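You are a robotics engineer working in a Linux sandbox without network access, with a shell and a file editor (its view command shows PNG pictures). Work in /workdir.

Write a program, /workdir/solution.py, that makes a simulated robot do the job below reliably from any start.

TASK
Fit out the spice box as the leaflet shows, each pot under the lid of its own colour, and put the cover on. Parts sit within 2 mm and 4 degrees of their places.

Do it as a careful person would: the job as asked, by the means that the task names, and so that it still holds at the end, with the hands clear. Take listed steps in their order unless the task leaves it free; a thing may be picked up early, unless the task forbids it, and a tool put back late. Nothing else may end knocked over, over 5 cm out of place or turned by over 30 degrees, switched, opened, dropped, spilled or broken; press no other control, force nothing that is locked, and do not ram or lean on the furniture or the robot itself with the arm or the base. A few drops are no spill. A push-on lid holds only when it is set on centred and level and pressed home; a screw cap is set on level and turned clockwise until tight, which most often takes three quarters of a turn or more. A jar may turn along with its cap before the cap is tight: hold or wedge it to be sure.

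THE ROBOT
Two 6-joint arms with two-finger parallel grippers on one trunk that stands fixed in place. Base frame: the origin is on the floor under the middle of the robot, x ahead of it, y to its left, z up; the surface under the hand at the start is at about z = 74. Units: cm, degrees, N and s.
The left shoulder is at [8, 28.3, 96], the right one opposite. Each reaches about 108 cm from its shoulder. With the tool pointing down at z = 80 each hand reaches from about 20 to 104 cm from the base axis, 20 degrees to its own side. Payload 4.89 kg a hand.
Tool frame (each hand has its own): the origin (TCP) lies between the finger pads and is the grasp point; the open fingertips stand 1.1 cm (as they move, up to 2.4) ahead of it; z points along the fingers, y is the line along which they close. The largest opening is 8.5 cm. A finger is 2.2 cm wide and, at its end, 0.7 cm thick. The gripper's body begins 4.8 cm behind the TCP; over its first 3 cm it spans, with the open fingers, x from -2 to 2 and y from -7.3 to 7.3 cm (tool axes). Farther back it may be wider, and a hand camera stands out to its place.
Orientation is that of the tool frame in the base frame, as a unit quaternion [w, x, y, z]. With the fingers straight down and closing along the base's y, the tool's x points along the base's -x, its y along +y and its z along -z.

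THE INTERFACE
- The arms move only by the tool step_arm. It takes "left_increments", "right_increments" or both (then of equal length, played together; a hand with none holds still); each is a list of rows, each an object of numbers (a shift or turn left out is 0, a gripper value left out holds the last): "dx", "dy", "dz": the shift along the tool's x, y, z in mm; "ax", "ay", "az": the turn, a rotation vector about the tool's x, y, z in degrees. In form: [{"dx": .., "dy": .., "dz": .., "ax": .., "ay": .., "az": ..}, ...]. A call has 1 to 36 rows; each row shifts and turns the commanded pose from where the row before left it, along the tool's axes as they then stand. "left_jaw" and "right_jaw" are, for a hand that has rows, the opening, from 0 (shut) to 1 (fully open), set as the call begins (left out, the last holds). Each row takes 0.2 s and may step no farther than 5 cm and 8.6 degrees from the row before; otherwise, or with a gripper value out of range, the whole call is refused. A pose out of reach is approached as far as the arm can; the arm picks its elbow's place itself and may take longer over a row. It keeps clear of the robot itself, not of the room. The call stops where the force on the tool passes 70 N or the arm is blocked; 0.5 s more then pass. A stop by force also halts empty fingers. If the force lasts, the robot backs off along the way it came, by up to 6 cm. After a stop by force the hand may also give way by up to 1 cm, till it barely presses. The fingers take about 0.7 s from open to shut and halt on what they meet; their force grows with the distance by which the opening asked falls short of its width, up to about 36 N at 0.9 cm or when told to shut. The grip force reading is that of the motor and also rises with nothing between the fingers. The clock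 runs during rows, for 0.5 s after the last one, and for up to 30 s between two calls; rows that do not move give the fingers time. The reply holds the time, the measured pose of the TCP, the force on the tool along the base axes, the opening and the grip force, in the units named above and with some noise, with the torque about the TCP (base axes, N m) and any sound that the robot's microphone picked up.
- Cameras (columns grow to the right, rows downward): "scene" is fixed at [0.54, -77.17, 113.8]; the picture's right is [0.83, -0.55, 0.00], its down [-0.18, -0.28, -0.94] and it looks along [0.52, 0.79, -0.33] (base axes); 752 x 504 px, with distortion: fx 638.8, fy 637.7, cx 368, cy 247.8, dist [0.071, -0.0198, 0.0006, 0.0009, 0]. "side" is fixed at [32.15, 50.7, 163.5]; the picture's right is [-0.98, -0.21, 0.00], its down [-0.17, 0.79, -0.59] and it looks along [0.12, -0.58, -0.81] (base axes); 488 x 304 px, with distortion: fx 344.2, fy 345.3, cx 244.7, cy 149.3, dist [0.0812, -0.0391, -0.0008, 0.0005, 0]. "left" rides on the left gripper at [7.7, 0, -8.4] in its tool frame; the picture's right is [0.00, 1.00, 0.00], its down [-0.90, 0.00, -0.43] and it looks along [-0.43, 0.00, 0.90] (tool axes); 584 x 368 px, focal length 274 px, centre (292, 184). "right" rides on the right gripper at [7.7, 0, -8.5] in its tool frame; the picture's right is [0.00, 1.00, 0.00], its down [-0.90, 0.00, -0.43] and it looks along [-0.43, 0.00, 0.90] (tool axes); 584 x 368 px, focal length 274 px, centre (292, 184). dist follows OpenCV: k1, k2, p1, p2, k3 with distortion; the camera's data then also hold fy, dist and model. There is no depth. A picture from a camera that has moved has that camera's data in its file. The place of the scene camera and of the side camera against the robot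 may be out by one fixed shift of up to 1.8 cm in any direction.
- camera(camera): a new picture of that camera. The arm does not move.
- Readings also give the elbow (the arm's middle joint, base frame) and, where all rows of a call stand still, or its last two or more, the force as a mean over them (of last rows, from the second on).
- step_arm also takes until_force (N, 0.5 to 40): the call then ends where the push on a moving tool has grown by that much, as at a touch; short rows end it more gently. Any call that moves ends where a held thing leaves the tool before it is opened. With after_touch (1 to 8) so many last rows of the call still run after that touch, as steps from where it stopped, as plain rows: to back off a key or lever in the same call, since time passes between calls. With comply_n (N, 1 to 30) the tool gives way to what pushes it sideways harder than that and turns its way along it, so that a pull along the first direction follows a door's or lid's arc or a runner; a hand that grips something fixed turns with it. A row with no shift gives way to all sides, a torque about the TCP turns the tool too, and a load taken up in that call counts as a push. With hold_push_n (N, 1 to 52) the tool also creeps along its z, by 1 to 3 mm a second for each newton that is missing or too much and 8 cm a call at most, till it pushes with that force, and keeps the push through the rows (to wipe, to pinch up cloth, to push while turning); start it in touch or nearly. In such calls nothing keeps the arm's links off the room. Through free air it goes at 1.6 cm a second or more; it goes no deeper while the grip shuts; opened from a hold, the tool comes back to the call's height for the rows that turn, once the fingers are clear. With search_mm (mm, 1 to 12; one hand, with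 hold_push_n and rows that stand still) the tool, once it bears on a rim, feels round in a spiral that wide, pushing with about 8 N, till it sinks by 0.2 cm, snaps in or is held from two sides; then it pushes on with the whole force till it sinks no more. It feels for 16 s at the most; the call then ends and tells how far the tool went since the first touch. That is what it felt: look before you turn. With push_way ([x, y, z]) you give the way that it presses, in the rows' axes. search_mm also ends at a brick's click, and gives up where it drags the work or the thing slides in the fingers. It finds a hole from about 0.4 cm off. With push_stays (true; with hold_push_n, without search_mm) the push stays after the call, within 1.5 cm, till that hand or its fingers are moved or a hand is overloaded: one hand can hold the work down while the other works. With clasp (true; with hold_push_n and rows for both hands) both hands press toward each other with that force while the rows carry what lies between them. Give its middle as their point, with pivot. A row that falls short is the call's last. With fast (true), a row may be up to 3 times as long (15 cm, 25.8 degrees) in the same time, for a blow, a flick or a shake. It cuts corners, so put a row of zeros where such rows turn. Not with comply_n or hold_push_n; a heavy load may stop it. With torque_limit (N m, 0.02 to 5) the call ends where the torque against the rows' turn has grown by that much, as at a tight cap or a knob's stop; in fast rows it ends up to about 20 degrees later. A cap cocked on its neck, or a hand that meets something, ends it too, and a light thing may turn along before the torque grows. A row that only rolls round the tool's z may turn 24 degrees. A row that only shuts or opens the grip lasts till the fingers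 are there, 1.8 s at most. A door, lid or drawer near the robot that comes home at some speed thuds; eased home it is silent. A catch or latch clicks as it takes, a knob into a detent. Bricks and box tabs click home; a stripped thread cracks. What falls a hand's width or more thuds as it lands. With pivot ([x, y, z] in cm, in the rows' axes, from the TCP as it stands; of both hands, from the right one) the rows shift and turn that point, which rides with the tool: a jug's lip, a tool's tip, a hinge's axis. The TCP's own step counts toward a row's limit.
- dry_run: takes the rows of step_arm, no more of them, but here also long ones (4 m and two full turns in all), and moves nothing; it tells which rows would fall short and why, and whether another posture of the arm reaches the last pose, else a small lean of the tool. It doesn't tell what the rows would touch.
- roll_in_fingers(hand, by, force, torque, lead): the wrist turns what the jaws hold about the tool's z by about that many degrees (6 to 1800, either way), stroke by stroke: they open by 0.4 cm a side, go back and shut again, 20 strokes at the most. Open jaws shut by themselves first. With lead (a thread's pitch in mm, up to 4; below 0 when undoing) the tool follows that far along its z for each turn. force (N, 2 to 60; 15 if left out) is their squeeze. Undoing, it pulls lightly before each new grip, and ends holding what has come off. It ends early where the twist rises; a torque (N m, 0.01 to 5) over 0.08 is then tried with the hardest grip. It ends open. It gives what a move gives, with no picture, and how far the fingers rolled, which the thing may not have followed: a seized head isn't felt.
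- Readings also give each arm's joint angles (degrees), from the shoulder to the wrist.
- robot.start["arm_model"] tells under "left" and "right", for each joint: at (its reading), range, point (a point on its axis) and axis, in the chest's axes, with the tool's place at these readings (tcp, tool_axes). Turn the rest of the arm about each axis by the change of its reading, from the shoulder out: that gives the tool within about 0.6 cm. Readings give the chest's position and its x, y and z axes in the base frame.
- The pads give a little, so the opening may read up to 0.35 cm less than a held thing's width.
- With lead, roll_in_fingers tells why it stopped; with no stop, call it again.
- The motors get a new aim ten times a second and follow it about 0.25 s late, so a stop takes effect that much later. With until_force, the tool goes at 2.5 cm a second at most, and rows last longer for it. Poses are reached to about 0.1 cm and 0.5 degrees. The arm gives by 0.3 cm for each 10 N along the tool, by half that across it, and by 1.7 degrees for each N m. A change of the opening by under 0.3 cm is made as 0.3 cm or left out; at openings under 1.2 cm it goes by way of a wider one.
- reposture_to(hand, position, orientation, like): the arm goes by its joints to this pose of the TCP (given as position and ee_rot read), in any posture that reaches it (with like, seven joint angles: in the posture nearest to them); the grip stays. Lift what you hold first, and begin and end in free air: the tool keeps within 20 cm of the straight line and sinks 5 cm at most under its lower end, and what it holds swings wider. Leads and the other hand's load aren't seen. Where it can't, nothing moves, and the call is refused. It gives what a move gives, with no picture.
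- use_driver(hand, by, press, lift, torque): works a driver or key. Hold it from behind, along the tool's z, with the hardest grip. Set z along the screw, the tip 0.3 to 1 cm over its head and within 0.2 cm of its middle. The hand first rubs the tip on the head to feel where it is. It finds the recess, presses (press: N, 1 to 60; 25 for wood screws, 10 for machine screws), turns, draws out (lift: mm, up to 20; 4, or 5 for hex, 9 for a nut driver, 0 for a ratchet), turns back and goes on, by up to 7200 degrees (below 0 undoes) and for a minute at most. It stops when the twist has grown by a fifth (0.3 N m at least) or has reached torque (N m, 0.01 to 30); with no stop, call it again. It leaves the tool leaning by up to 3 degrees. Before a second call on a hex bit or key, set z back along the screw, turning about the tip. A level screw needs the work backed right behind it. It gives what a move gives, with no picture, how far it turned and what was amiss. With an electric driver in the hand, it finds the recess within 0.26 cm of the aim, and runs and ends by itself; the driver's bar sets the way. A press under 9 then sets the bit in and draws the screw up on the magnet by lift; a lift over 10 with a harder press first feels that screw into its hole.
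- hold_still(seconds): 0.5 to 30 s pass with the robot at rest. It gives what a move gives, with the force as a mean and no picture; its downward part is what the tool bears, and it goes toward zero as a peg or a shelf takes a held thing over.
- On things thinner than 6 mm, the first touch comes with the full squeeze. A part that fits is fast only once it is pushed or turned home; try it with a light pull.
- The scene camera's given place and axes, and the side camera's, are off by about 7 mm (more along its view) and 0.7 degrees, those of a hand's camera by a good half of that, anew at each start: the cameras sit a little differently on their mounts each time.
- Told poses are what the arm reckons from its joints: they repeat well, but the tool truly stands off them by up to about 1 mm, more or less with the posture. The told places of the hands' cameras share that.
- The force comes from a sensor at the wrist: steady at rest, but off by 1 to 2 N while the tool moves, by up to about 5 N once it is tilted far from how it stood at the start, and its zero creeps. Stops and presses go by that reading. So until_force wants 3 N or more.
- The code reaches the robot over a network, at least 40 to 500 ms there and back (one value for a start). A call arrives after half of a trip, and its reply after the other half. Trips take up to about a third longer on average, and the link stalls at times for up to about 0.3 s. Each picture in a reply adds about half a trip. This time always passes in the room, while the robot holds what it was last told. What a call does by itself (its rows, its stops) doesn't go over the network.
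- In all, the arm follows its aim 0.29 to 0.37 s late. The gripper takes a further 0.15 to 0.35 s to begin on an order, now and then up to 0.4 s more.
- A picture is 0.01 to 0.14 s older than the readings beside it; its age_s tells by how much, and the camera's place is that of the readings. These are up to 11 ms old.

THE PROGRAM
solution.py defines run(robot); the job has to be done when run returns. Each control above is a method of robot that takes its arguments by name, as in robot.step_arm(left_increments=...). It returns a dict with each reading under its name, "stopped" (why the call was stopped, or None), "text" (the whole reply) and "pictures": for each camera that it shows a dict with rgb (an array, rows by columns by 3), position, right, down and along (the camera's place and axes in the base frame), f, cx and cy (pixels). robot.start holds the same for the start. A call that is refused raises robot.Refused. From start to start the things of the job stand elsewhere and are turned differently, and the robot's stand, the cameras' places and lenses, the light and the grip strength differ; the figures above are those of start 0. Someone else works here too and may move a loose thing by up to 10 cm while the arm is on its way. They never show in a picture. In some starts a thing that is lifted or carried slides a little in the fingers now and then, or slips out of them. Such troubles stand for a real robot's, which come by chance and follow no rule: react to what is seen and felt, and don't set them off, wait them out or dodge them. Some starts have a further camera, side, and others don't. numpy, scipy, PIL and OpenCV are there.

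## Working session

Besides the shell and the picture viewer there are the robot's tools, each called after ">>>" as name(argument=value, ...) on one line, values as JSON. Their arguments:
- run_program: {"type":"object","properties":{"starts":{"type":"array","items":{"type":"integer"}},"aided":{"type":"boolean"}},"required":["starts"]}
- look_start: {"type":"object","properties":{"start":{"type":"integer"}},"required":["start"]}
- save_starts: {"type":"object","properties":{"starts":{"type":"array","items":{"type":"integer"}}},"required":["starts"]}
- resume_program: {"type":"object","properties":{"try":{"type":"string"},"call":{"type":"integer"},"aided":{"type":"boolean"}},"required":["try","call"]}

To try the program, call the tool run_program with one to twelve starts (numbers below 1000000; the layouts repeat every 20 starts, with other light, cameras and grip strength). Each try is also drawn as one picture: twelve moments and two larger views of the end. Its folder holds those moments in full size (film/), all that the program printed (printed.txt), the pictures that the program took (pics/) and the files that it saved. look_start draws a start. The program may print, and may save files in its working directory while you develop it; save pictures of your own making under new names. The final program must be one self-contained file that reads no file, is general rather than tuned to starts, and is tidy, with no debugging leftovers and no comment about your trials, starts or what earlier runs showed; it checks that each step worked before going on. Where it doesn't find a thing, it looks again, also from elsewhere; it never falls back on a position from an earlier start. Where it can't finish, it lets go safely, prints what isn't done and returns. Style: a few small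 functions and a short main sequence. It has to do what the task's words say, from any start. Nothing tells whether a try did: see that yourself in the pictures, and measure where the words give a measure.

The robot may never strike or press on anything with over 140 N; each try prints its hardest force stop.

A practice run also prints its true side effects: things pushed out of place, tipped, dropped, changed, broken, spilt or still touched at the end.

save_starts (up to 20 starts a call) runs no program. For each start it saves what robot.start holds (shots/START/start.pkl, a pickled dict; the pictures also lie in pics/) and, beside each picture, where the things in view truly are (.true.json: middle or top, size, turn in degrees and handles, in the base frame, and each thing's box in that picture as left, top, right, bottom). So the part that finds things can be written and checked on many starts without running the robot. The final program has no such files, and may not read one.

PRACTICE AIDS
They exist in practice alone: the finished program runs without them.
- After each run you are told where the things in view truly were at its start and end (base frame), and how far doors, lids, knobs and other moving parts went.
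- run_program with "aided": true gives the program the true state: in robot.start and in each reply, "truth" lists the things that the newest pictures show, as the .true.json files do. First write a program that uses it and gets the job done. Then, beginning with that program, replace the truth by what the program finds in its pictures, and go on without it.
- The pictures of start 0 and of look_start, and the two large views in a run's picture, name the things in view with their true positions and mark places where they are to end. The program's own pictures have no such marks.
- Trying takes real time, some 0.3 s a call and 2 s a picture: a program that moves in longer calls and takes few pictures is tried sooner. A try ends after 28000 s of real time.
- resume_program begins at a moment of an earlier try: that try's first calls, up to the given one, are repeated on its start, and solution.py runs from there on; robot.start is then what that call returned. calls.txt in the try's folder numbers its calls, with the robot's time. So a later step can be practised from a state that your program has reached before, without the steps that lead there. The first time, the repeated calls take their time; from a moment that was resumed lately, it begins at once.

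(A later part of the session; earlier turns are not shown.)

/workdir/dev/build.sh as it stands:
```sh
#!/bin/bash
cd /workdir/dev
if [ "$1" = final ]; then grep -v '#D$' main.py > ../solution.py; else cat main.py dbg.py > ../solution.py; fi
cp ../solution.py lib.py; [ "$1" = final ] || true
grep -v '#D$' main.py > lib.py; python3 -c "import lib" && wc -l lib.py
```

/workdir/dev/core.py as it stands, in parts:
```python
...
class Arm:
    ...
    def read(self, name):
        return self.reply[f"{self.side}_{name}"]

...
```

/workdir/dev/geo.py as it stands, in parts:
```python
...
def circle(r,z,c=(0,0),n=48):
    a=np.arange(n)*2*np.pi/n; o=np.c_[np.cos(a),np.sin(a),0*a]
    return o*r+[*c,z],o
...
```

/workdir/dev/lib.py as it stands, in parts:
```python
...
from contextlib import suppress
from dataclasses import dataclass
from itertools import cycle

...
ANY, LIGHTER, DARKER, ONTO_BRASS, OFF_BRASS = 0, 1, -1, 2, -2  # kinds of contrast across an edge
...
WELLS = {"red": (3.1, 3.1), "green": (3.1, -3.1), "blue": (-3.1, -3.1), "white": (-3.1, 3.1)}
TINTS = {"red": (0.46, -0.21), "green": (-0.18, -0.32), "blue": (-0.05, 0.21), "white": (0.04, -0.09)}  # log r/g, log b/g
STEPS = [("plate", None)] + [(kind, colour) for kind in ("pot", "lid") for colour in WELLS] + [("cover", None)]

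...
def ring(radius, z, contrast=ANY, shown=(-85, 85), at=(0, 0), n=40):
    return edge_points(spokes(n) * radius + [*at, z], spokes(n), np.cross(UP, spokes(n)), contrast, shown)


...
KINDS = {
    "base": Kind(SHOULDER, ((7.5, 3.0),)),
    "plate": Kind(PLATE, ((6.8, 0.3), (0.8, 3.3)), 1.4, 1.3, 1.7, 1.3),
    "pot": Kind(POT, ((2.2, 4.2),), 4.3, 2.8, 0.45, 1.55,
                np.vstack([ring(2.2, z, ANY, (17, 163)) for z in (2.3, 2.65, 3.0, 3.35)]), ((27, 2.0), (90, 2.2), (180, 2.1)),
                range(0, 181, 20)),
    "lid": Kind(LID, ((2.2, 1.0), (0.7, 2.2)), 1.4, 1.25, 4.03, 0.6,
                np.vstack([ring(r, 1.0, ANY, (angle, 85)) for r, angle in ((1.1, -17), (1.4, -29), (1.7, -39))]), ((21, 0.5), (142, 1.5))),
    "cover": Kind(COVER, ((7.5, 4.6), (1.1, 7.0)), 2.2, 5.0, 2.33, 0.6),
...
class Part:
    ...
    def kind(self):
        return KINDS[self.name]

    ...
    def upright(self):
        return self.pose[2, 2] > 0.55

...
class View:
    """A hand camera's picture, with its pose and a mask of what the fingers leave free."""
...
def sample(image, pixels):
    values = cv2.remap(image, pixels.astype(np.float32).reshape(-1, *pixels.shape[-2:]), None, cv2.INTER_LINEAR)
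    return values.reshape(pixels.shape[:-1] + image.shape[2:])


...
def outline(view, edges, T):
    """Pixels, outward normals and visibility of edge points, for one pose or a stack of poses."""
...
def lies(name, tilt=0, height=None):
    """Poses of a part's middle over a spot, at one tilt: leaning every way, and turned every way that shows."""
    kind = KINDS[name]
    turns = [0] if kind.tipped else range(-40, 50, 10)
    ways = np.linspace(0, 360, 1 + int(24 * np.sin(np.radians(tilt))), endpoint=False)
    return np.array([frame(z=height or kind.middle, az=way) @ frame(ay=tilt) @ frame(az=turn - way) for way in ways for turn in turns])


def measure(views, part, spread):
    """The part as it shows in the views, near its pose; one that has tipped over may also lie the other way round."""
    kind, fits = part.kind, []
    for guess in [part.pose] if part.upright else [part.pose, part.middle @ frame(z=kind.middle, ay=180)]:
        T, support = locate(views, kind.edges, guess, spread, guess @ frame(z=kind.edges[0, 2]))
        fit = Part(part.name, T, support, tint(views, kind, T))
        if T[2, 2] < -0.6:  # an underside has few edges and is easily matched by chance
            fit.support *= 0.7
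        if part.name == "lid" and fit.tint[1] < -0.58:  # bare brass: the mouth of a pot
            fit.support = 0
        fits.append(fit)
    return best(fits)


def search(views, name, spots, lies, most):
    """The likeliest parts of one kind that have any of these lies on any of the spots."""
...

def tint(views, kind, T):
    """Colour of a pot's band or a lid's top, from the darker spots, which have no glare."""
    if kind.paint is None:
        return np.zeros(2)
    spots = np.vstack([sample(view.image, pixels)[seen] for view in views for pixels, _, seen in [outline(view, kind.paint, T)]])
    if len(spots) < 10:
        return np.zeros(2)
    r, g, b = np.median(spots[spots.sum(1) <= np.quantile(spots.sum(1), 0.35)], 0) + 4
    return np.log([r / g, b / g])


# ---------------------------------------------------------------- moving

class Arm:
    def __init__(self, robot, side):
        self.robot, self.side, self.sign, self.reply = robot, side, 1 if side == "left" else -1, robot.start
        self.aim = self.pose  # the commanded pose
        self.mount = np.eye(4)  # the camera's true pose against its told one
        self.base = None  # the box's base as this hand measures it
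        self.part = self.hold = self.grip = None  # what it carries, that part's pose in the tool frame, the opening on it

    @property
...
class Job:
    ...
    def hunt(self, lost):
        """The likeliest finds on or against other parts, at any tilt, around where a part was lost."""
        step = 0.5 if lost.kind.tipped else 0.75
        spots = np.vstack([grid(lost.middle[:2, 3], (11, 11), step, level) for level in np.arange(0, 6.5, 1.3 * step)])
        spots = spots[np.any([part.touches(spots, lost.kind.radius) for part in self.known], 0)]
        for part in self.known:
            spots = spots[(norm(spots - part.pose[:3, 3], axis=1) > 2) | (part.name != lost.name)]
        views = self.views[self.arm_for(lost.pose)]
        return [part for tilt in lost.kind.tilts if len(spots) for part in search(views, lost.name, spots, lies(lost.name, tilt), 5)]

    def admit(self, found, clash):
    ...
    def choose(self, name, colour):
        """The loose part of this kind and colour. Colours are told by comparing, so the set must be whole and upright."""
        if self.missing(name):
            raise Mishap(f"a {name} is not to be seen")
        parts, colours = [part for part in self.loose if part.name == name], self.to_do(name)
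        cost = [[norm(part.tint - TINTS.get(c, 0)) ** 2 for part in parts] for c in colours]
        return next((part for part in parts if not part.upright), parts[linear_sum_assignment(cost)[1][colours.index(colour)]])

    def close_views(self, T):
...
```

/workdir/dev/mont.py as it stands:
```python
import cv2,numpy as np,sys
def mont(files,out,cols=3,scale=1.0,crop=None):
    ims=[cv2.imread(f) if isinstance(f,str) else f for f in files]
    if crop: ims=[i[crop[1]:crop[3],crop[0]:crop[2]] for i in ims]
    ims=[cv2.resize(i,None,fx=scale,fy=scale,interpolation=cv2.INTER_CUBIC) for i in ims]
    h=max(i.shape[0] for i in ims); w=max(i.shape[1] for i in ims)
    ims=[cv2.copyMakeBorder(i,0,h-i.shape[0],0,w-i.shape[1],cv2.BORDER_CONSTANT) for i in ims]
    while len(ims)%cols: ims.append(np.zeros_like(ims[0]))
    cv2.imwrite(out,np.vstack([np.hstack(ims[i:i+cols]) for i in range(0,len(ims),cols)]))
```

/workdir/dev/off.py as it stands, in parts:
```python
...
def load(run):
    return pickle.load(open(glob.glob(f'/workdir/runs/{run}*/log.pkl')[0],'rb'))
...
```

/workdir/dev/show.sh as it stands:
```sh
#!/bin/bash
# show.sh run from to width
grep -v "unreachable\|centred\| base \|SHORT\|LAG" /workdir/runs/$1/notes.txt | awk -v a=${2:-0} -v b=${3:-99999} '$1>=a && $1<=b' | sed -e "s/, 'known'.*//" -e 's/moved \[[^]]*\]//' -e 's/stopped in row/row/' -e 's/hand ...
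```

```bash
cd /workdir/dev; cat > c3.py <<'E'
import pickle,numpy as np,cv2
import lib
from lib import *
D=pickle.load(open('TINT.pkl','rb'))
def mk(c):
    v=View.__new__(View); v.image=cv2.GaussianBlur(c['rgb'].astype(np.float32),(0,0),0.6); v.focal,v.centre,v.pose,v.free=c['focal'],c['centre'],c['pose'],c['free']; return v
DENSE={'pot':np.vstack([ring(2.2,z,ANY,(17,163),n=120) for z in np.linspace(2.3,3.45,8)]),
       'lid':np.vstack([ring(r,1.0,ANY,(a,85),n=80) for r,a in ((1.1,-17),(1.25,-23),(1.4,-29),(1.55,-34),(1.7,-39))])}
for d in D:
    vs=[mk(c) for c in d['views']]
    d['old']=tint(vs,KINDS[d['name']],d['T']) if vs else np.zeros(2)
    d['spots']=[]
    for v in vs:
        px,_,seen=outline(v,DENSE[d['name']],d['T'])
        eye=(inv(d['T'])@v.pose)[:3,3]
        d['spots'].append((sample(v.image,px)[seen],np.flatnonzero(seen),eye))
    d['thumbs']=[c['rgb'][30:90,30:90].copy() for c in d['views']]
    del d['views']
pickle.dump(D,open('SPOTS.pkl','wb'))
E
python3 c3.py; cat > c4.py <<'E'
import pickle,numpy as np,cv2
D=pickle.load(open('SPOTS.pkl','rb'))
COL={'red':(0,0,255),'green':(0,160,0),'blue':(255,0,0),'white':(90,90,90)}
def chroma(c): r,g,b=c+4; return np.log([r/g,b/g])
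def dark(s,q=0.35): return np.median(s[s.sum(1)<=np.quantile(s.sum(1),q)],0)
def plot(f,name,kind,scale=300,title=''):
    im=np.full((400,400,3),255,np.uint8)
    cv2.line(im,(200,0),(200,400),(200,200,200)); cv2.line(im,(0,200),(400,200),(200,200,200))
    for d in D:
        if d['name']==name and d['kind']==kind:
            for x in np.atleast_2d(f(d)):
                if len(x): cv2.circle(im,(int(200+x[0]*scale),int(200-x[1]*scale)),2,COL[d['colour']],-1)
    cv2.putText(im,f'{title} {name} {kind}',(5,15),0,0.5,(0,0,0)); return im
def ok(d): return [s for s,_,_ in d['spots'] if len(s)>30]
def per(d): return [chroma(dark(s)) for s in ok(d)]
def summed(d): return chroma(np.mean([dark(s) for s in ok(d)],0)) if ok(d) else []
if __name__=='__main__':
    rows=[np.hstack([plot(f,n,k,title=t) for n in ('pot','lid') for k in ('survey','close')]) for t,f in (('old',lambda d:d['old']),('per view',per),('summed',summed))]
    cv2.imwrite('/workdir/pics/c4.png',np.vstack(rows))
E
python3 c4.py
```

```text
(no output)
```

View /workdir/pics/c4.png

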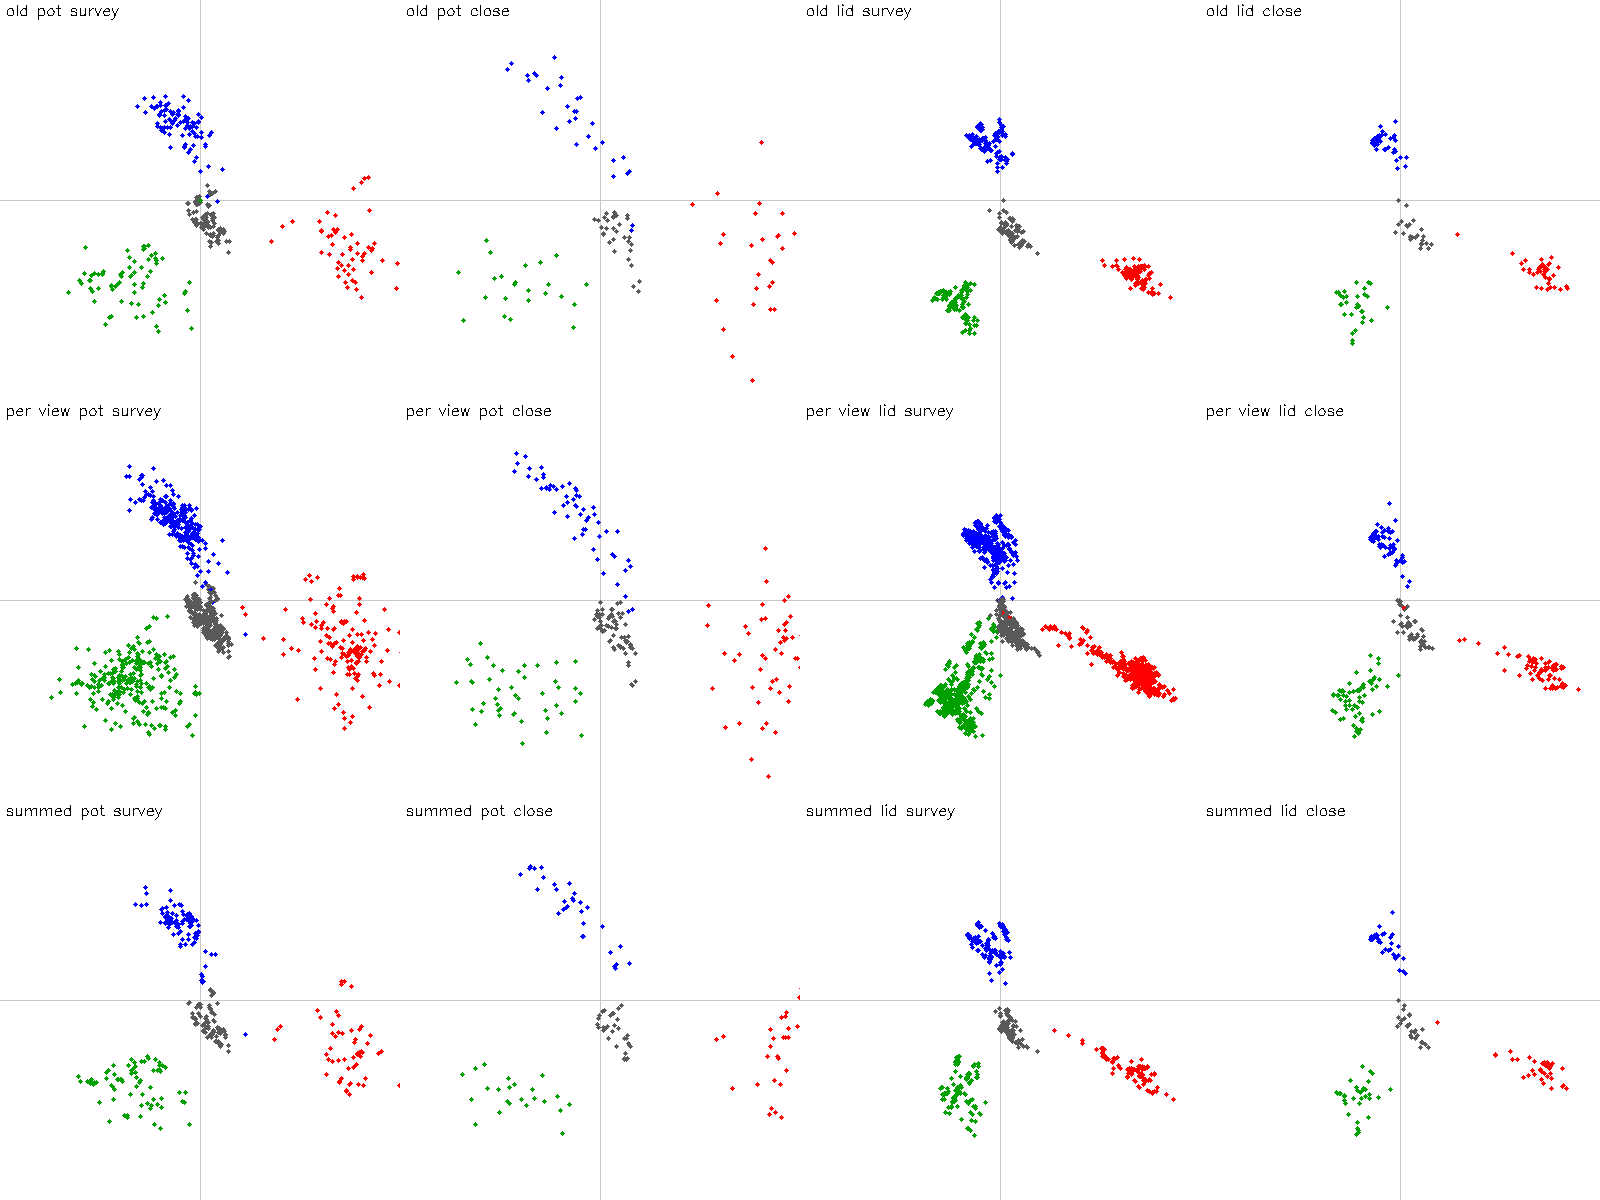

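```bash
cd /workdir/dev; cat > c5.py <<'E'
from c4 import *
P=[d for d in D if d['name']=='pot' and ok(d)]
def row(d):
    t=[cv2.resize(x,None,fx=3,fy=3,interpolation=cv2.INTER_CUBIC) for x in d['thumbs']][:6]
    im=np.hstack(t+[np.zeros((180,180,3),np.uint8)]*(6-len(t))).copy()
    cv2.putText(im,f"{d['run']} {d['kind']} {summed(d).round(2)}",(3,14),0,0.5,(255,0,255)); return im
B=sorted([d for d in P if d['colour']=='blue'],key=lambda d:summed(d)[1]); W=sorted([d for d in P if d['colour']=='white'],key=lambda d:-summed(d)[1])
def uniq(L,n):
    o=[];seen=set()
    for d in L:
        if (d['run'],d['kind']) not in seen: o.append(d); seen.add((d['run'],d['kind']))
    return o[:n]
cv2.imwrite('/workdir/pics/c5.png',np.vstack([row(d) for d in uniq(B,4)+uniq(W,2)])[...,::-1])
print([(d['run'],d['p'],d['colour'],[len(s) for s,_,_ in d['spots']]) for d in D if not ok(d) or not np.any(d['old'])])
E
python3 c5.py
```

```text
[('014_start35', 25, 'blue', [0, 0]), ('014_start43', 25, 'green', [22, 0]), ('015_start35', 25, 'blue', [0, 0]), ('015_start35', 86, 'blue', [0, 0]), ('016_start35', 27, 'blue', [0, 0]), ('016_start35', 115, 'blue', [0, 0]), ('022_start52', 27, 'blue', [0, 0]), ('022_start55', 27, 'blue', [54, 0]), ('022_start63', 25, 'green', [0, 0])]
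```

View /workdir/pics/c5.png

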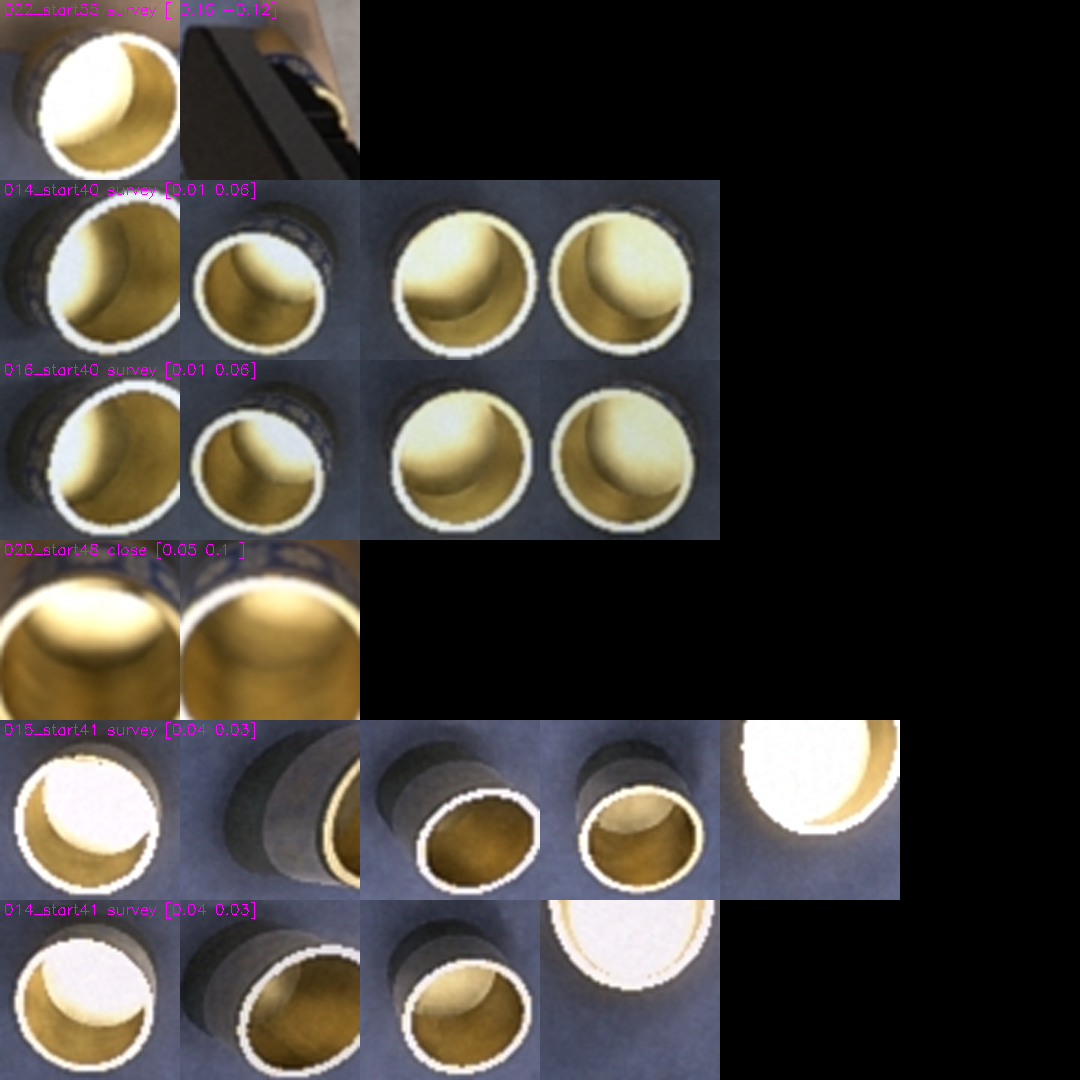

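```bash
cd /workdir/dev; cat > c6.py <<'E'
from c4 import *
def light(s,q): return np.median(s[s.sum(1)>=np.quantile(s.sum(1),q)],0)
def hp(s,idx):
    # split into ground / pattern after removing the shading round the pot
    ang=idx%120; L=np.log(s.sum(1)+12); d=np.minimum(abs(ang[:,None]-ang),120-abs(ang[:,None]-ang)); w=np.exp(-0.5*(d/4)**2)
    return L-(w@L)/w.sum(1)
def rel(d,f):
    return [f(s,i) for s,i,_ in d['spots'] if len(s)>60]
def f_rel(s,i): return chroma(dark(s))-chroma(light(s,0.7))
def f_hp(s,i):
    h=hp(s,i); return chroma(s[h<np.quantile(h,0.3)].mean(0))-chroma(s[h>np.quantile(h,0.7)].mean(0))
def f_con(s,i):
    h=hp(s,i); return np.r_[h.std()*2-0.3,chroma(dark(s))[1]]
def f_d15(s,i): return chroma(dark(s,0.15))
rows=[np.hstack([plot(lambda d:rel(d,f),'pot',k,scale=sc,title=t) for t,f,sc in (('rel',f_rel,400),('hp',f_hp,400),('contrast',f_con,400),('dark15',f_d15,300))]) for k in ('survey','close')]
def mean(d,f):
    r=rel(d,f); return np.mean(r,0) if r else []
rows.append(np.hstack([plot(lambda d:mean(d,f),'pot','close',scale=sc,title='mean '+t) for t,f,sc in (('rel',f_rel,400),('hp',f_hp,400),('contrast',f_con,400),('dark15',f_d15,300))]))
cv2.imwrite('/workdir/pics/c4.png',np.vstack(rows))
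E
python3 c6.py
```

```text
(no output)
```

View /workdir/pics/c4.png

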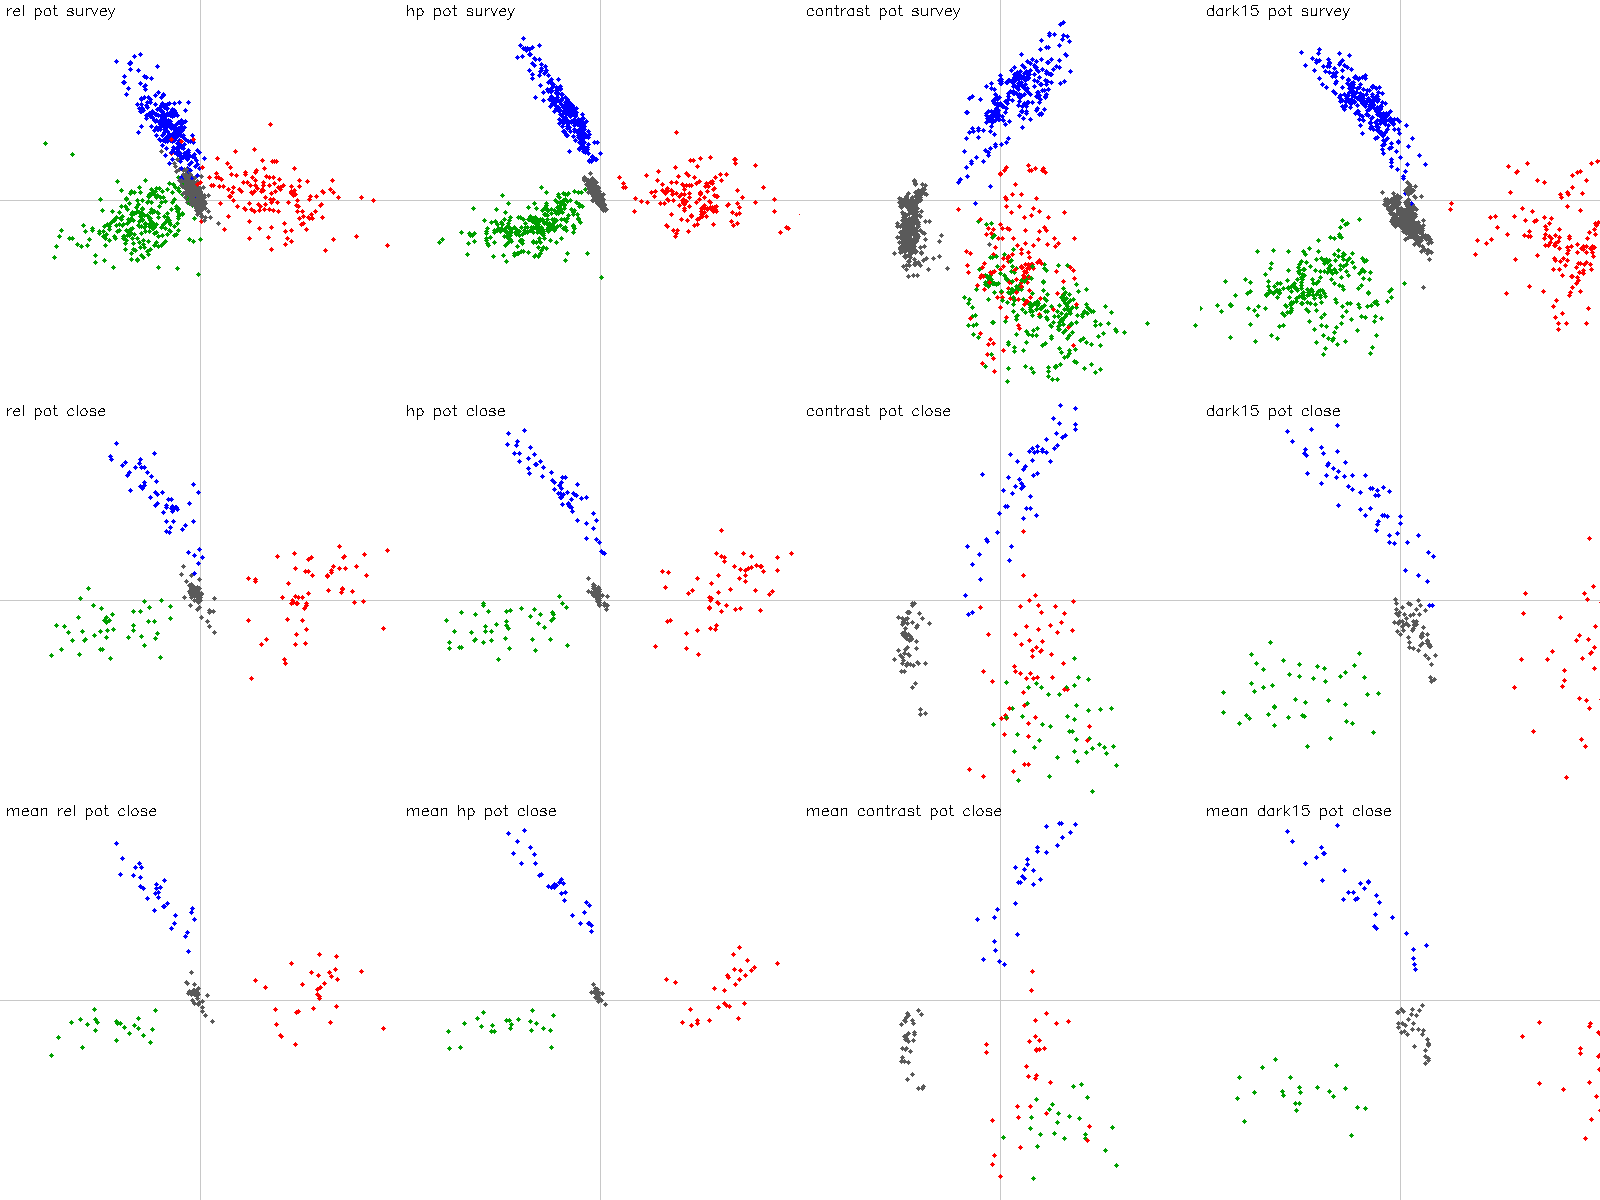

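```bash
cd /workdir/dev; cat > c7.py <<'E'
from c4 import *
def pair(d,k,eps=4):
    steps=[]
    n=960 if d['name']=='pot' else 400
    for s,i,_ in d['spots']:
        full=np.zeros((n,3)); seen=np.zeros(n,bool); full[i]=np.log(s+eps); seen[i]=True
        steps.append((full-np.roll(full,k,0))[seen&np.roll(seen,k)])
    if not steps: return []
    steps=np.vstack(steps)
    if len(steps)<60: return []
    r,g,b=(steps*-np.sign(steps.sum(1,keepdims=True))).mean(0)
    return np.array([r-g,b-g])
if __name__=='__main__':
    rows=[np.hstack([plot(lambda d:pair(d,k),n,kk,scale=600,title=f'k={k}') for n in ('pot','lid') for kk in ('survey','close')]) for k in (3,6,10)]
    cv2.imwrite('/workdir/pics/c4.png',np.vstack(rows))
E
python3 c7.py
```

```text
(no output)
```

View /workdir/pics/c4.png

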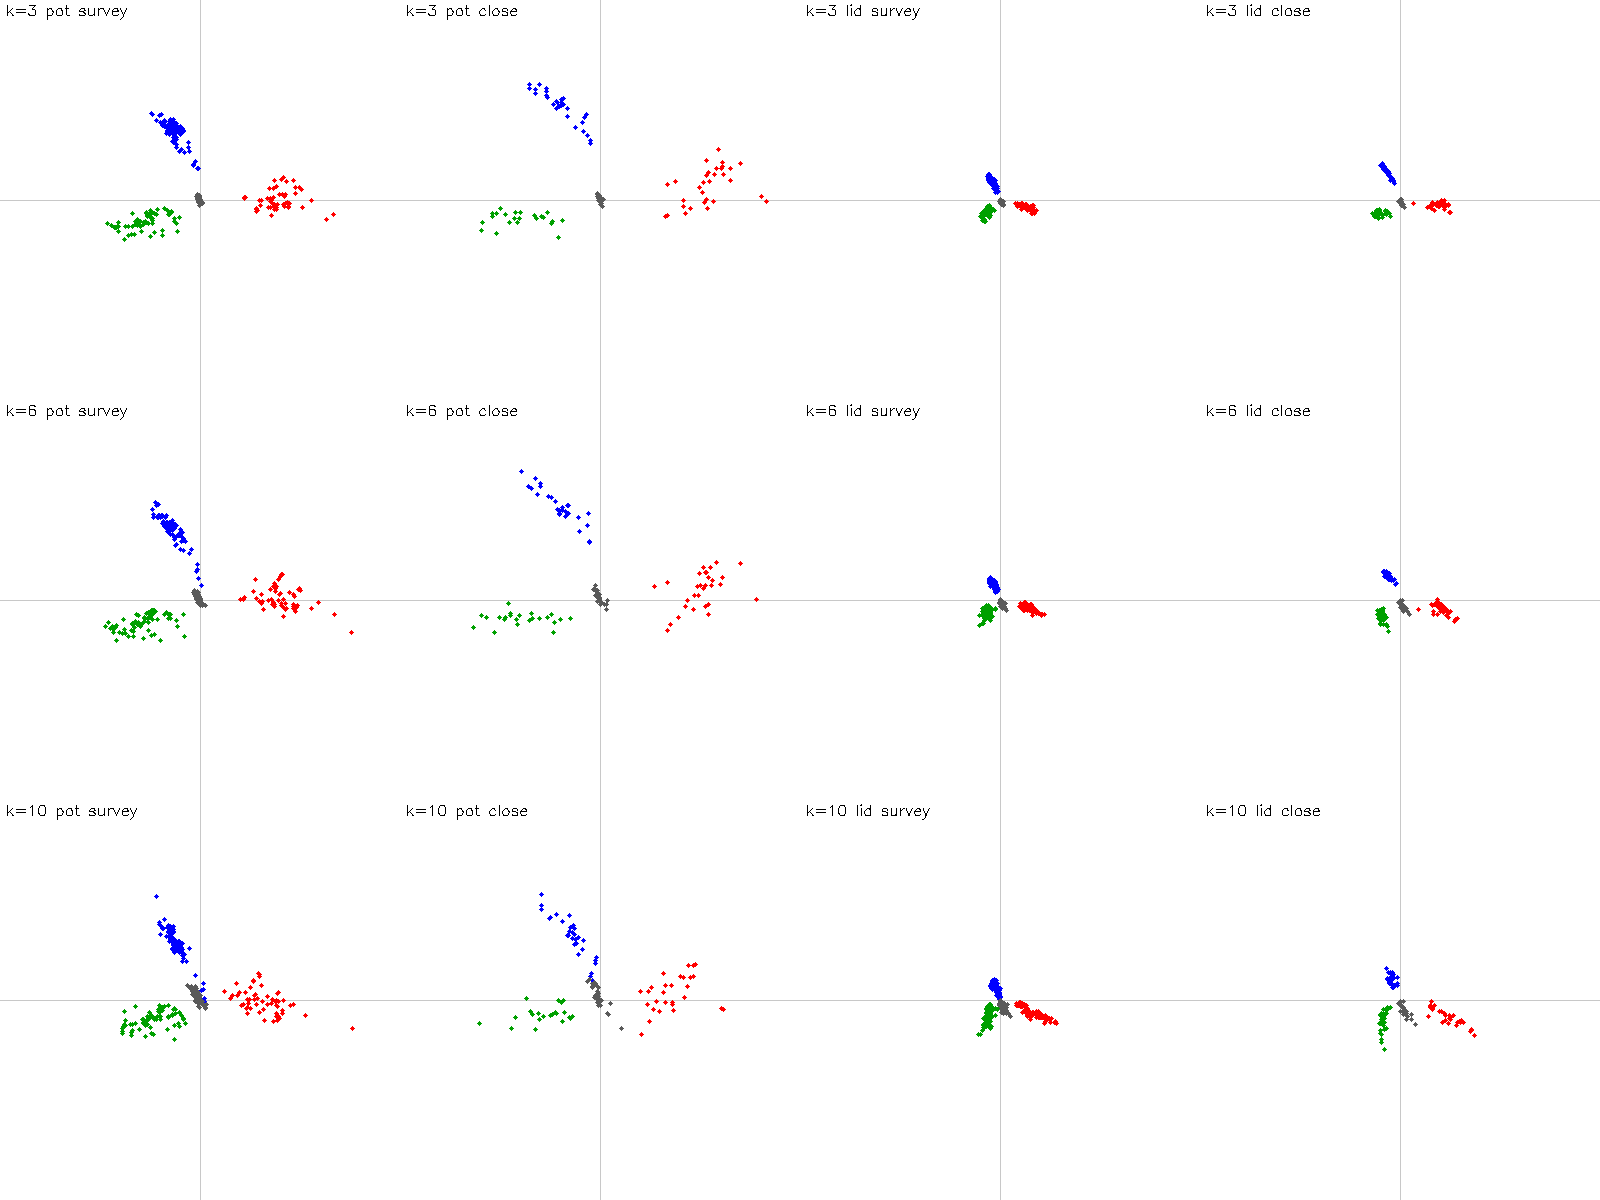

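```bash
cd /workdir/dev; cp main.py main_v6.py; python3 - <<'E'
s=open('main.py').read()
def rep(a,b):
    global s
    assert s.count(a)==1,(s.count(a),a)
    s=s.replace(a,b)
rep('''TINTS = {"red": (0.46, -0.21), "green": (-0.18, -0.32), "blue": (-0.05, 0.21), "white": (0.04, -0.09)}  # log r/g, log b/g
''','''TINTS = {"red": (0.46, -0.21, 0.6, 0), "green": (-0.18, -0.32, -0.45, -0.15),
         "blue": (-0.05, 0.21, -0.2, 0.5), "white": (0.04, -0.09, 0, 0)}
''')
rep('''np.vstack([ring(2.2, z, ANY, (17, 163)) for z in (2.3, 2.65, 3.0, 3.35)]), ((27, 2.0), (90, 2.2), (180, 2.1)),
                range(0, 181, 20)),''','''np.vstack([ring(2.2, z, ANY, (17, 163), n=120) for z in np.linspace(2.3, 3.45, 8)]),
                ((27, 2.0), (90, 2.2), (180, 2.1)), range(0, 181, 20)),''')
rep('''np.vstack([ring(r, 1.0, ANY, (angle, 85)) for r, angle in ((1.1, -17), (1.4, -29), (1.7, -39))]), ((21, 0.5), (142, 1.5))),''',
'''np.vstack([ring(r, 1.0, ANY, (angle, 85), n=80) for r, angle in ((1.1, -17), (1.4, -29), (1.7, -39))]),
                ((21, 0.5), (142, 1.5))),''')
rep('''        if part.name == "lid" and fit.tint[1] < -0.58:''','''        if part.name == "lid" and fit.tint is not None and fit.tint[1] < -0.58:''')
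a=s.index('def tint('); b=s.index('# ---------------------------------------------------------------- moving')
s=s[:a]+'''def tint(views, kind, T):
    """Colour of a pot's band or a lid's top, where enough of it shows, as log r/g and log b/g taken in two ways.

    First of the darker spots, which have no glare; then of the ground against its white pattern, where the light cancels out.
    """
    if kind.paint is None:
        return None
    pairs = []
    for view in views:
        pixels, _, seen = outline(view, kind.paint, T)
        spots = np.log(sample(view.image, pixels) + 4)
        pairs.append(np.stack([spots, np.roll(spots, 3, 0)])[:, seen & np.roll(seen, 3)])
    spots, beside = np.hstack(pairs)
    if len(spots) < 60:
        return None
    dark = np.median(spots[spots.sum(1) <= np.quantile(spots.sum(1), 0.35)], 0)
    ground = 5 * ((spots - beside) * np.sign((beside - spots).sum(1, keepdims=True))).mean(0)
    return np.r_[dark[::2] - dark[1], ground[::2] - ground[1]]


'''+s[b:]
rep('''        return [part for tilt in lost.kind.tilts if len(spots) for part in search(views, lost.name, spots, lies(lost.name, tilt), 5)]
''','''        return [replace(part, tint=lost.tint) for tilt in lost.kind.tilts if len(spots)
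                for part in search(views, lost.name, spots, lies(lost.name, tilt), 5)]
''')
rep('from dataclasses import dataclass\n','from dataclasses import dataclass, replace\n')
rep('''        """The loose part of this kind and colour. Colours are told by comparing, so the set must be whole and upright."""
''','''        """The loose part of this kind and colour. Colours are told by comparing, so any part that shows none comes first."""
''')
rep('''        cost = [[norm(part.tint - TINTS.get(c, 0)) ** 2 for part in parts] for c in colours]
        return next((part for part in parts if not part.upright), parts[linear_sum_assignment(cost)[1][colours.index(colour)]])
''','''        for part in parts:
            if part.tint is None or not part.upright:
                return part
        cost = [[norm(part.tint - TINTS[c]) ** 2 for part in parts] for c in colours]
        return parts[linear_sum_assignment(cost)[1][colours.index(colour)]]
''')
open('main.py','w').write(s)
E
./build.sh; cat > c8.py <<'E'
import pickle,itertools,numpy as np,cv2
from lib import *
D=pickle.load(open('TINT.pkl','rb'))
def mk(c):
    v=View.__new__(View); v.image=cv2.GaussianBlur(c['rgb'].astype(np.float32),(0,0),0.6); v.focal,v.centre,v.pose,v.free=c['focal'],c['centre'],c['pose'],c['free']; return v
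for d in D: d['t']=tint([mk(c) for c in d['views']],KINDS[d['name']],d['T'])
print('unknown',[(d['run'],d['name'],d['colour'],d['kind']) for d in D if d['t'] is None])
for name in ('pot','lid'):
    G={c:np.array([d['t'] for d in D if d['name']==name and d['colour']==c and d['t'] is not None]) for c in TINTS}
    for c in G: print(name,c,len(G[c]),G[c].mean(0).round(2),G[c].std(0).round(2),G[c][:,1].min().round(2))
    for a,b in itertools.combinations(G,2):
        w=np.subtract(TINTS[a],TINTS[b]); w/=norm(w); x,y=G[a]@w,G[b]@w
        print('  ',a,b,'gap %.2f'%(x.min()-y.max()),'means %.2f %.2f'%(x.mean(),y.mean()),'sd %.2f %.2f'%(x.std(),y.std()))
E
python3 c8.py
```

```text
836 lib.py
unknown [('014_start35', 'pot', 'blue', 'survey'), ('014_start43', 'pot', 'green', 'survey'), ('015_start35', 'pot', 'blue', 'survey'), ('015_start35', 'pot', 'blue', 'survey'), ('016_start35', 'pot', 'blue', 'survey'), ('016_start35', 'pot', 'blue', 'survey'), ('022_start52', 'pot', 'blue', 'survey'), ('022_start55', 'pot', 'blue', 'survey'), ('022_start63', 'pot', 'green', 'survey')]
pot red 88 [ 0.52 -0.17  0.74  0.04] [0.11 0.12 0.2  0.12] -0.55
pot green 96 [-0.24 -0.28 -0.5  -0.18] [0.1  0.07 0.19 0.06] -0.43
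pot blue 140 [-0.07  0.25 -0.24  0.62] [0.07 0.09 0.1  0.13] -0.09
pot white 130 [ 0.03 -0.08 -0.01  0.01] [0.04 0.06 0.01 0.02] -0.32
   red green gap 0.63 means 0.88 -0.60 sd 0.23 0.21
   red blue gap 0.50 means 0.79 -0.56 sd 0.19 0.17
   red white gap 0.33 means 0.92 0.03 sd 0.22 0.03
   green blue gap 0.45 means 0.47 -0.52 sd 0.11 0.10
   green white gap 0.21 means 0.65 0.02 sd 0.19 0.02
   blue white gap 0.18 means 0.70 -0.04 sd 0.17 0.04
lid red 157 [ 0.46 -0.25  0.24 -0.06] [0.04 0.03 0.06 0.02] -0.33
lid green 188 [-0.14 -0.33 -0.12 -0.1 ] [0.04 0.04 0.03 0.02] -0.46
lid blue 209 [-0.05  0.2  -0.07  0.15] [0.04 0.03 0.03 0.05] 0.09
lid white 191 [ 0.04 -0.1   0.01 -0.02] [0.02 0.03 0.01 0.01] -0.18
   red green gap 0.31 means 0.41 -0.21 sd 0.06 0.04
   red blue gap 0.28 means 0.48 -0.21 sd 0.06 0.05
   red white gap 0.10 means 0.49 0.05 sd 0.06 0.02
   green blue gap 0.37 means 0.33 -0.20 sd 0.04 0.04
   green white gap 0.19 means 0.31 0.03 sd 0.04 0.01
   blue white gap 0.11 means 0.25 -0.07 sd 0.06 0.02
```

```bash
cd /workdir/dev; for s in 50 54; do echo "== $s"; grep -B3 -A8 MISHAP ../runs/022_start$s/notes.txt | cut -c1-170; done; echo == 59; ./show.sh 022_start59 200 700 140 | grep -v "found\| way\| pre " | head -70; cat off.py
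```

```text
== 50
 199.8 p037  sits [ 0.02 -0.01] -0.04 -0.01
 199.8 p037 STEP pot green
 208.9 p039  inspect [32.35 4.68 74.91 0.11 0.65 -0.13] 0.45 moved [0.05 0.10 -0.23 0.18 0.22 5.71] pot [-0.2  -0.36]
 208.9 p039 MISHAP the pot is not where it was
 250.4 p051  found pot [51.03 19.62 74.91 -0.01 0.44 -0.15] 0.93 [-0.13  0.29] 
 250.4 p051  found pot [37.45 -0.90 74.95 -0.11 0.12 -0.03] 0.92 [-0.24 -0.3 ] 
 250.4 p051  found cover [54.86 -30.98 74.90 0.10 -0.10 34.63] 0.92 [0. 0.] 
 250.4 p051  found lid [30.94 -2.51 74.87 0.12 -0.55 -0.00] 0.91 [-0.05  0.16] 
 250.4 p051  found pot [38.91 -29.42 74.97 0.21 0.59 0.08] 0.85 [ 0.01 -0.08] 
 250.4 p051  found lid [59.76 -8.69 74.81 1.30 1.37 0.00] 0.70 [-0.16 -0.36] 
 250.4 p051  found lid [60.69 7.72 74.76 0.47 1.94 -0.00] 0.65 [ 0.45 -0.29] 
 250.4 p051  found lid [37.26 33.44 74.88 -0.35 0.70 0.00] 0.63 [ 0.04 -0.14] 
== 54
 222.3 p039  sits [0.05 0.03] -0.03 -0.01
 222.3 p039 STEP pot green
 232.0 p041  inspect [42.01 27.71 74.93 0.17 0.59 -3.85] 0.48 moved [-0.07 0.02 0.03 0.08 0.69 -3.65] pot [-0.24 -0.39]
 232.0 p041 MISHAP the pot is not where it was
 275.9 p053  found cover [60.43 -31.35 74.90 0.12 0.10 -5.83] 0.90 [0. 0.] 
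 275.9 p053  found pot [52.64 28.69 74.93 -0.15 0.27 -0.11] 0.90 [-0.19  0.3 ] 
 275.9 p053  found pot [48.92 22.04 74.92 0.07 -0.04 0.08] 0.90 [-0.28 -0.2 ] 
 275.9 p053  found pot [67.19 -17.94 74.99 0.04 0.29 -0.08] 0.83 [-0.01 -0.07] 
 275.9 p053  found lid [44.27 -1.92 74.94 -0.23 -0.20 -0.00] 0.80 [-0.06  0.17] 
 275.9 p053  found lid [66.62 22.44 74.87 0.16 2.05 0.00] 0.76 [-0.   -0.06] 
 275.9 p053  found lid [51.79 43.37 74.37 -18.32 1.95 -0.00] 0.62 [ 0.42 -0.26] 
 275.9 p053  found lid [46.15 -32.00 74.91 25.96 0.45 -0.76] 0.66 [-0.18 -0.37] 
== 59
 220.8 p046 STEP pot red
 250.2 p048  inspect [45.6 -19.3 74.9 0 -0 -0] 0.87  pot [ 0.57 -0.11]
 259.5 p049  grip 4.37 29.00 [0.3, -0.6, 0.8]
 261.6 p049 STOPPED row 7 (right hand): the held thing left the tool; the commanded pose is now the measured one 3.80 [45.7 -19.4 87.8 -0 17
 261.6 p049 MISHAP the right hand was held up: row 7 (right hand): the held thing left the tool; the commanded pose is now the measured one
 345.4 p063  inspect [46.2 -16.2 77.1 -88 10 -5] 0.65  pot [ 0.79 -0.22]
 345.4 p063 STEP pot red
 355.3 p065  inspect [46.3 -16.2 77.1 -87 9 -6] 0.66  pot [ 0.81 -0.21]
 366.2 p066  grip 4.37 36.90 [1.0, -0.1, -0.3]
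 368.3 p066 MISHAP the pot has to be set down first
 419.8 p078 STEP pot red
 450.0 p080  inspect [42.8 -14.7 74.9 0 -0 -0] 0.88  pot [ 0.6  -0.12]
 458.8 p081  grip 4.37 28.70 [-0.3, 0.0, 0.3]
 463.0 p082  hold [0.0 -0.0 -0.0 0 -0 -2] 0.77 4.37
 472.2 p082   down (0, 0) [0.0 0.0 -0.0 -0 -0 -0] row 20 (right 
 476.1 p082 STEP pot red
 484.4 p084  inspect [56.6 -1.9 75.3 0 0 46] 0.73  pot [ 0.39 -0.52]
 484.4 p084  sits [0.03 0.  ] -0.09 -0.04
 484.4 p084 STEP pot green
 496.8 p086  inspect [63.1 8.9 75.7 -6 68 -8] 0.26  pot [-0.12  0.17]
 496.8 p086 MISHAP the pot is not where it was
 537.6 p098 STEP pot green
 565.2 p100  inspect [64.5 15.9 74.8 0 0 -0] 0.86  pot [-0.27 -0.32]
 574.6 p101  grip 4.28 25.80 [0.0, -0.3, 0.6]
 579.4 p102  hold [0.0 0.2 -0.0 0 -0 -0] 0.76 4.28
 590.4 p102   down (0, 0) [-0.0 0.0 0.0 -0 -0 -0] row 23 (left 
 594.2 p102 STEP pot green
 599.9 p104  inspect [56.7 -8.1 75.2 0 -1 -44] 0.60  pot [-0.1  -0.43]
 599.9 p104  sits [-0.    0.02] -0.09 0.01
 599.9 p104 STEP pot blue
 608.9 p106  inspect [56.6 33.0 74.5 -16 -0 0] 0.83  pot [-0.22  0.41]
 618.2 p107  grip 4.32 25.20 [-0.5, 0.1, -1.0]
 624.2 p108  hold [0.1 -0.1 0.0 -1 -4 7] 0.74 4.32
 632.9 p108   down (0, 0) [0.0 0.0 1.2 0 0 0] row 9 (left 
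 635.0 p109  hold [0.0 -0.0 -0.0 -0 0 0] 0.69 4.32
 643.0 p109   down (0, 0) [0.0 -0.0 1.2 -0 0 -0] row 10 (left 
 645.1 p110  hold [0.0 0.0 -0.0 0 0 0] 0.70 4.32
 655.3 p110   down (0.15, 0) [0.0 -0.0 0.1 -0 -0 0] row 22 (left 
 659.0 p110 STEP pot blue
 666.7 p112  inspect [50.5 -8.2 75.2 -0 0 36] 0.55  pot [-0.01  0.1 ]
 666.7 p112  sits [ 0.12 -0.1 ] -0.06 0.01
 666.7 p112 STEP pot white
 675.7 p114  inspect [37.9 10.3 74.8 -0 0 0] 0.85  pot [ 0.02 -0.07]
 685.2 p115  grip 4.32 25.30 [-0.4, -0.9, 0.6]
 690.0 p116  hold [0.0 0.0 -0.0 -0 -0 0] 0.74 4.32
import pickle,json,glob,numpy as np,cv2,time
from mont import mont
import lib as S
np.set_printoptions(precision=2,suppress=True,linewidth=200)
inv=np.linalg.inv
def load(run):
    return pickle.load(open(glob.glob(f'/workdir/runs/{run}*/log.pkl')[0],'rb'))
def view(l):
    v=S.View(l['picture'],l['mount'],l['tool'],l['width']); v.rgb=l['picture']['rgb']; v.tool=l['tool']; v.tag=l['tag']; v.width=l['width']; return v
def truth(s):
    th={}
    for f in glob.glob(f'/workdir/shots/{s%20}/pics/*.true.json'):
        for t in json.load(open(f))['things']: th[t['name']]=t
    return th
def fmt(T): return '[' + ' '.join(f'{x:.2f}' for x in S.unframe(T)) + ']'
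def draw(v,items=(),scale=1,centre=None,size=None,gamma=1):
    rgb=v.rgb if gamma==1 else (255*(v.rgb/255.)**gamma).astype(np.uint8)
    o=np.zeros(2)
    if centre is not None:
        c=np.round(centre if len(centre)==2 else v.project(np.array([centre]))[0]).astype(int); o=c-size//2
        rgb=cv2.warpAffine(rgb,np.float32([[1,0,-o[0]],[0,1,-o[1]]]),(size,size))
    im=cv2.resize(rgb[...,::-1],None,fx=scale,fy=scale,interpolation=cv2.INTER_CUBIC)
    for (shape,T),col in zip(items,[(0,0,255),(0,255,0),(255,128,0),(255,0,255)]*9):
        p,n,seen=S.outline(v,shape,T)
        for q in p[seen]: cv2.circle(im,tuple(((q-o+.5)*scale*8-4).astype(int).tolist()),8+scale,col,-1,cv2.LINE_AA,3)
    return im
```

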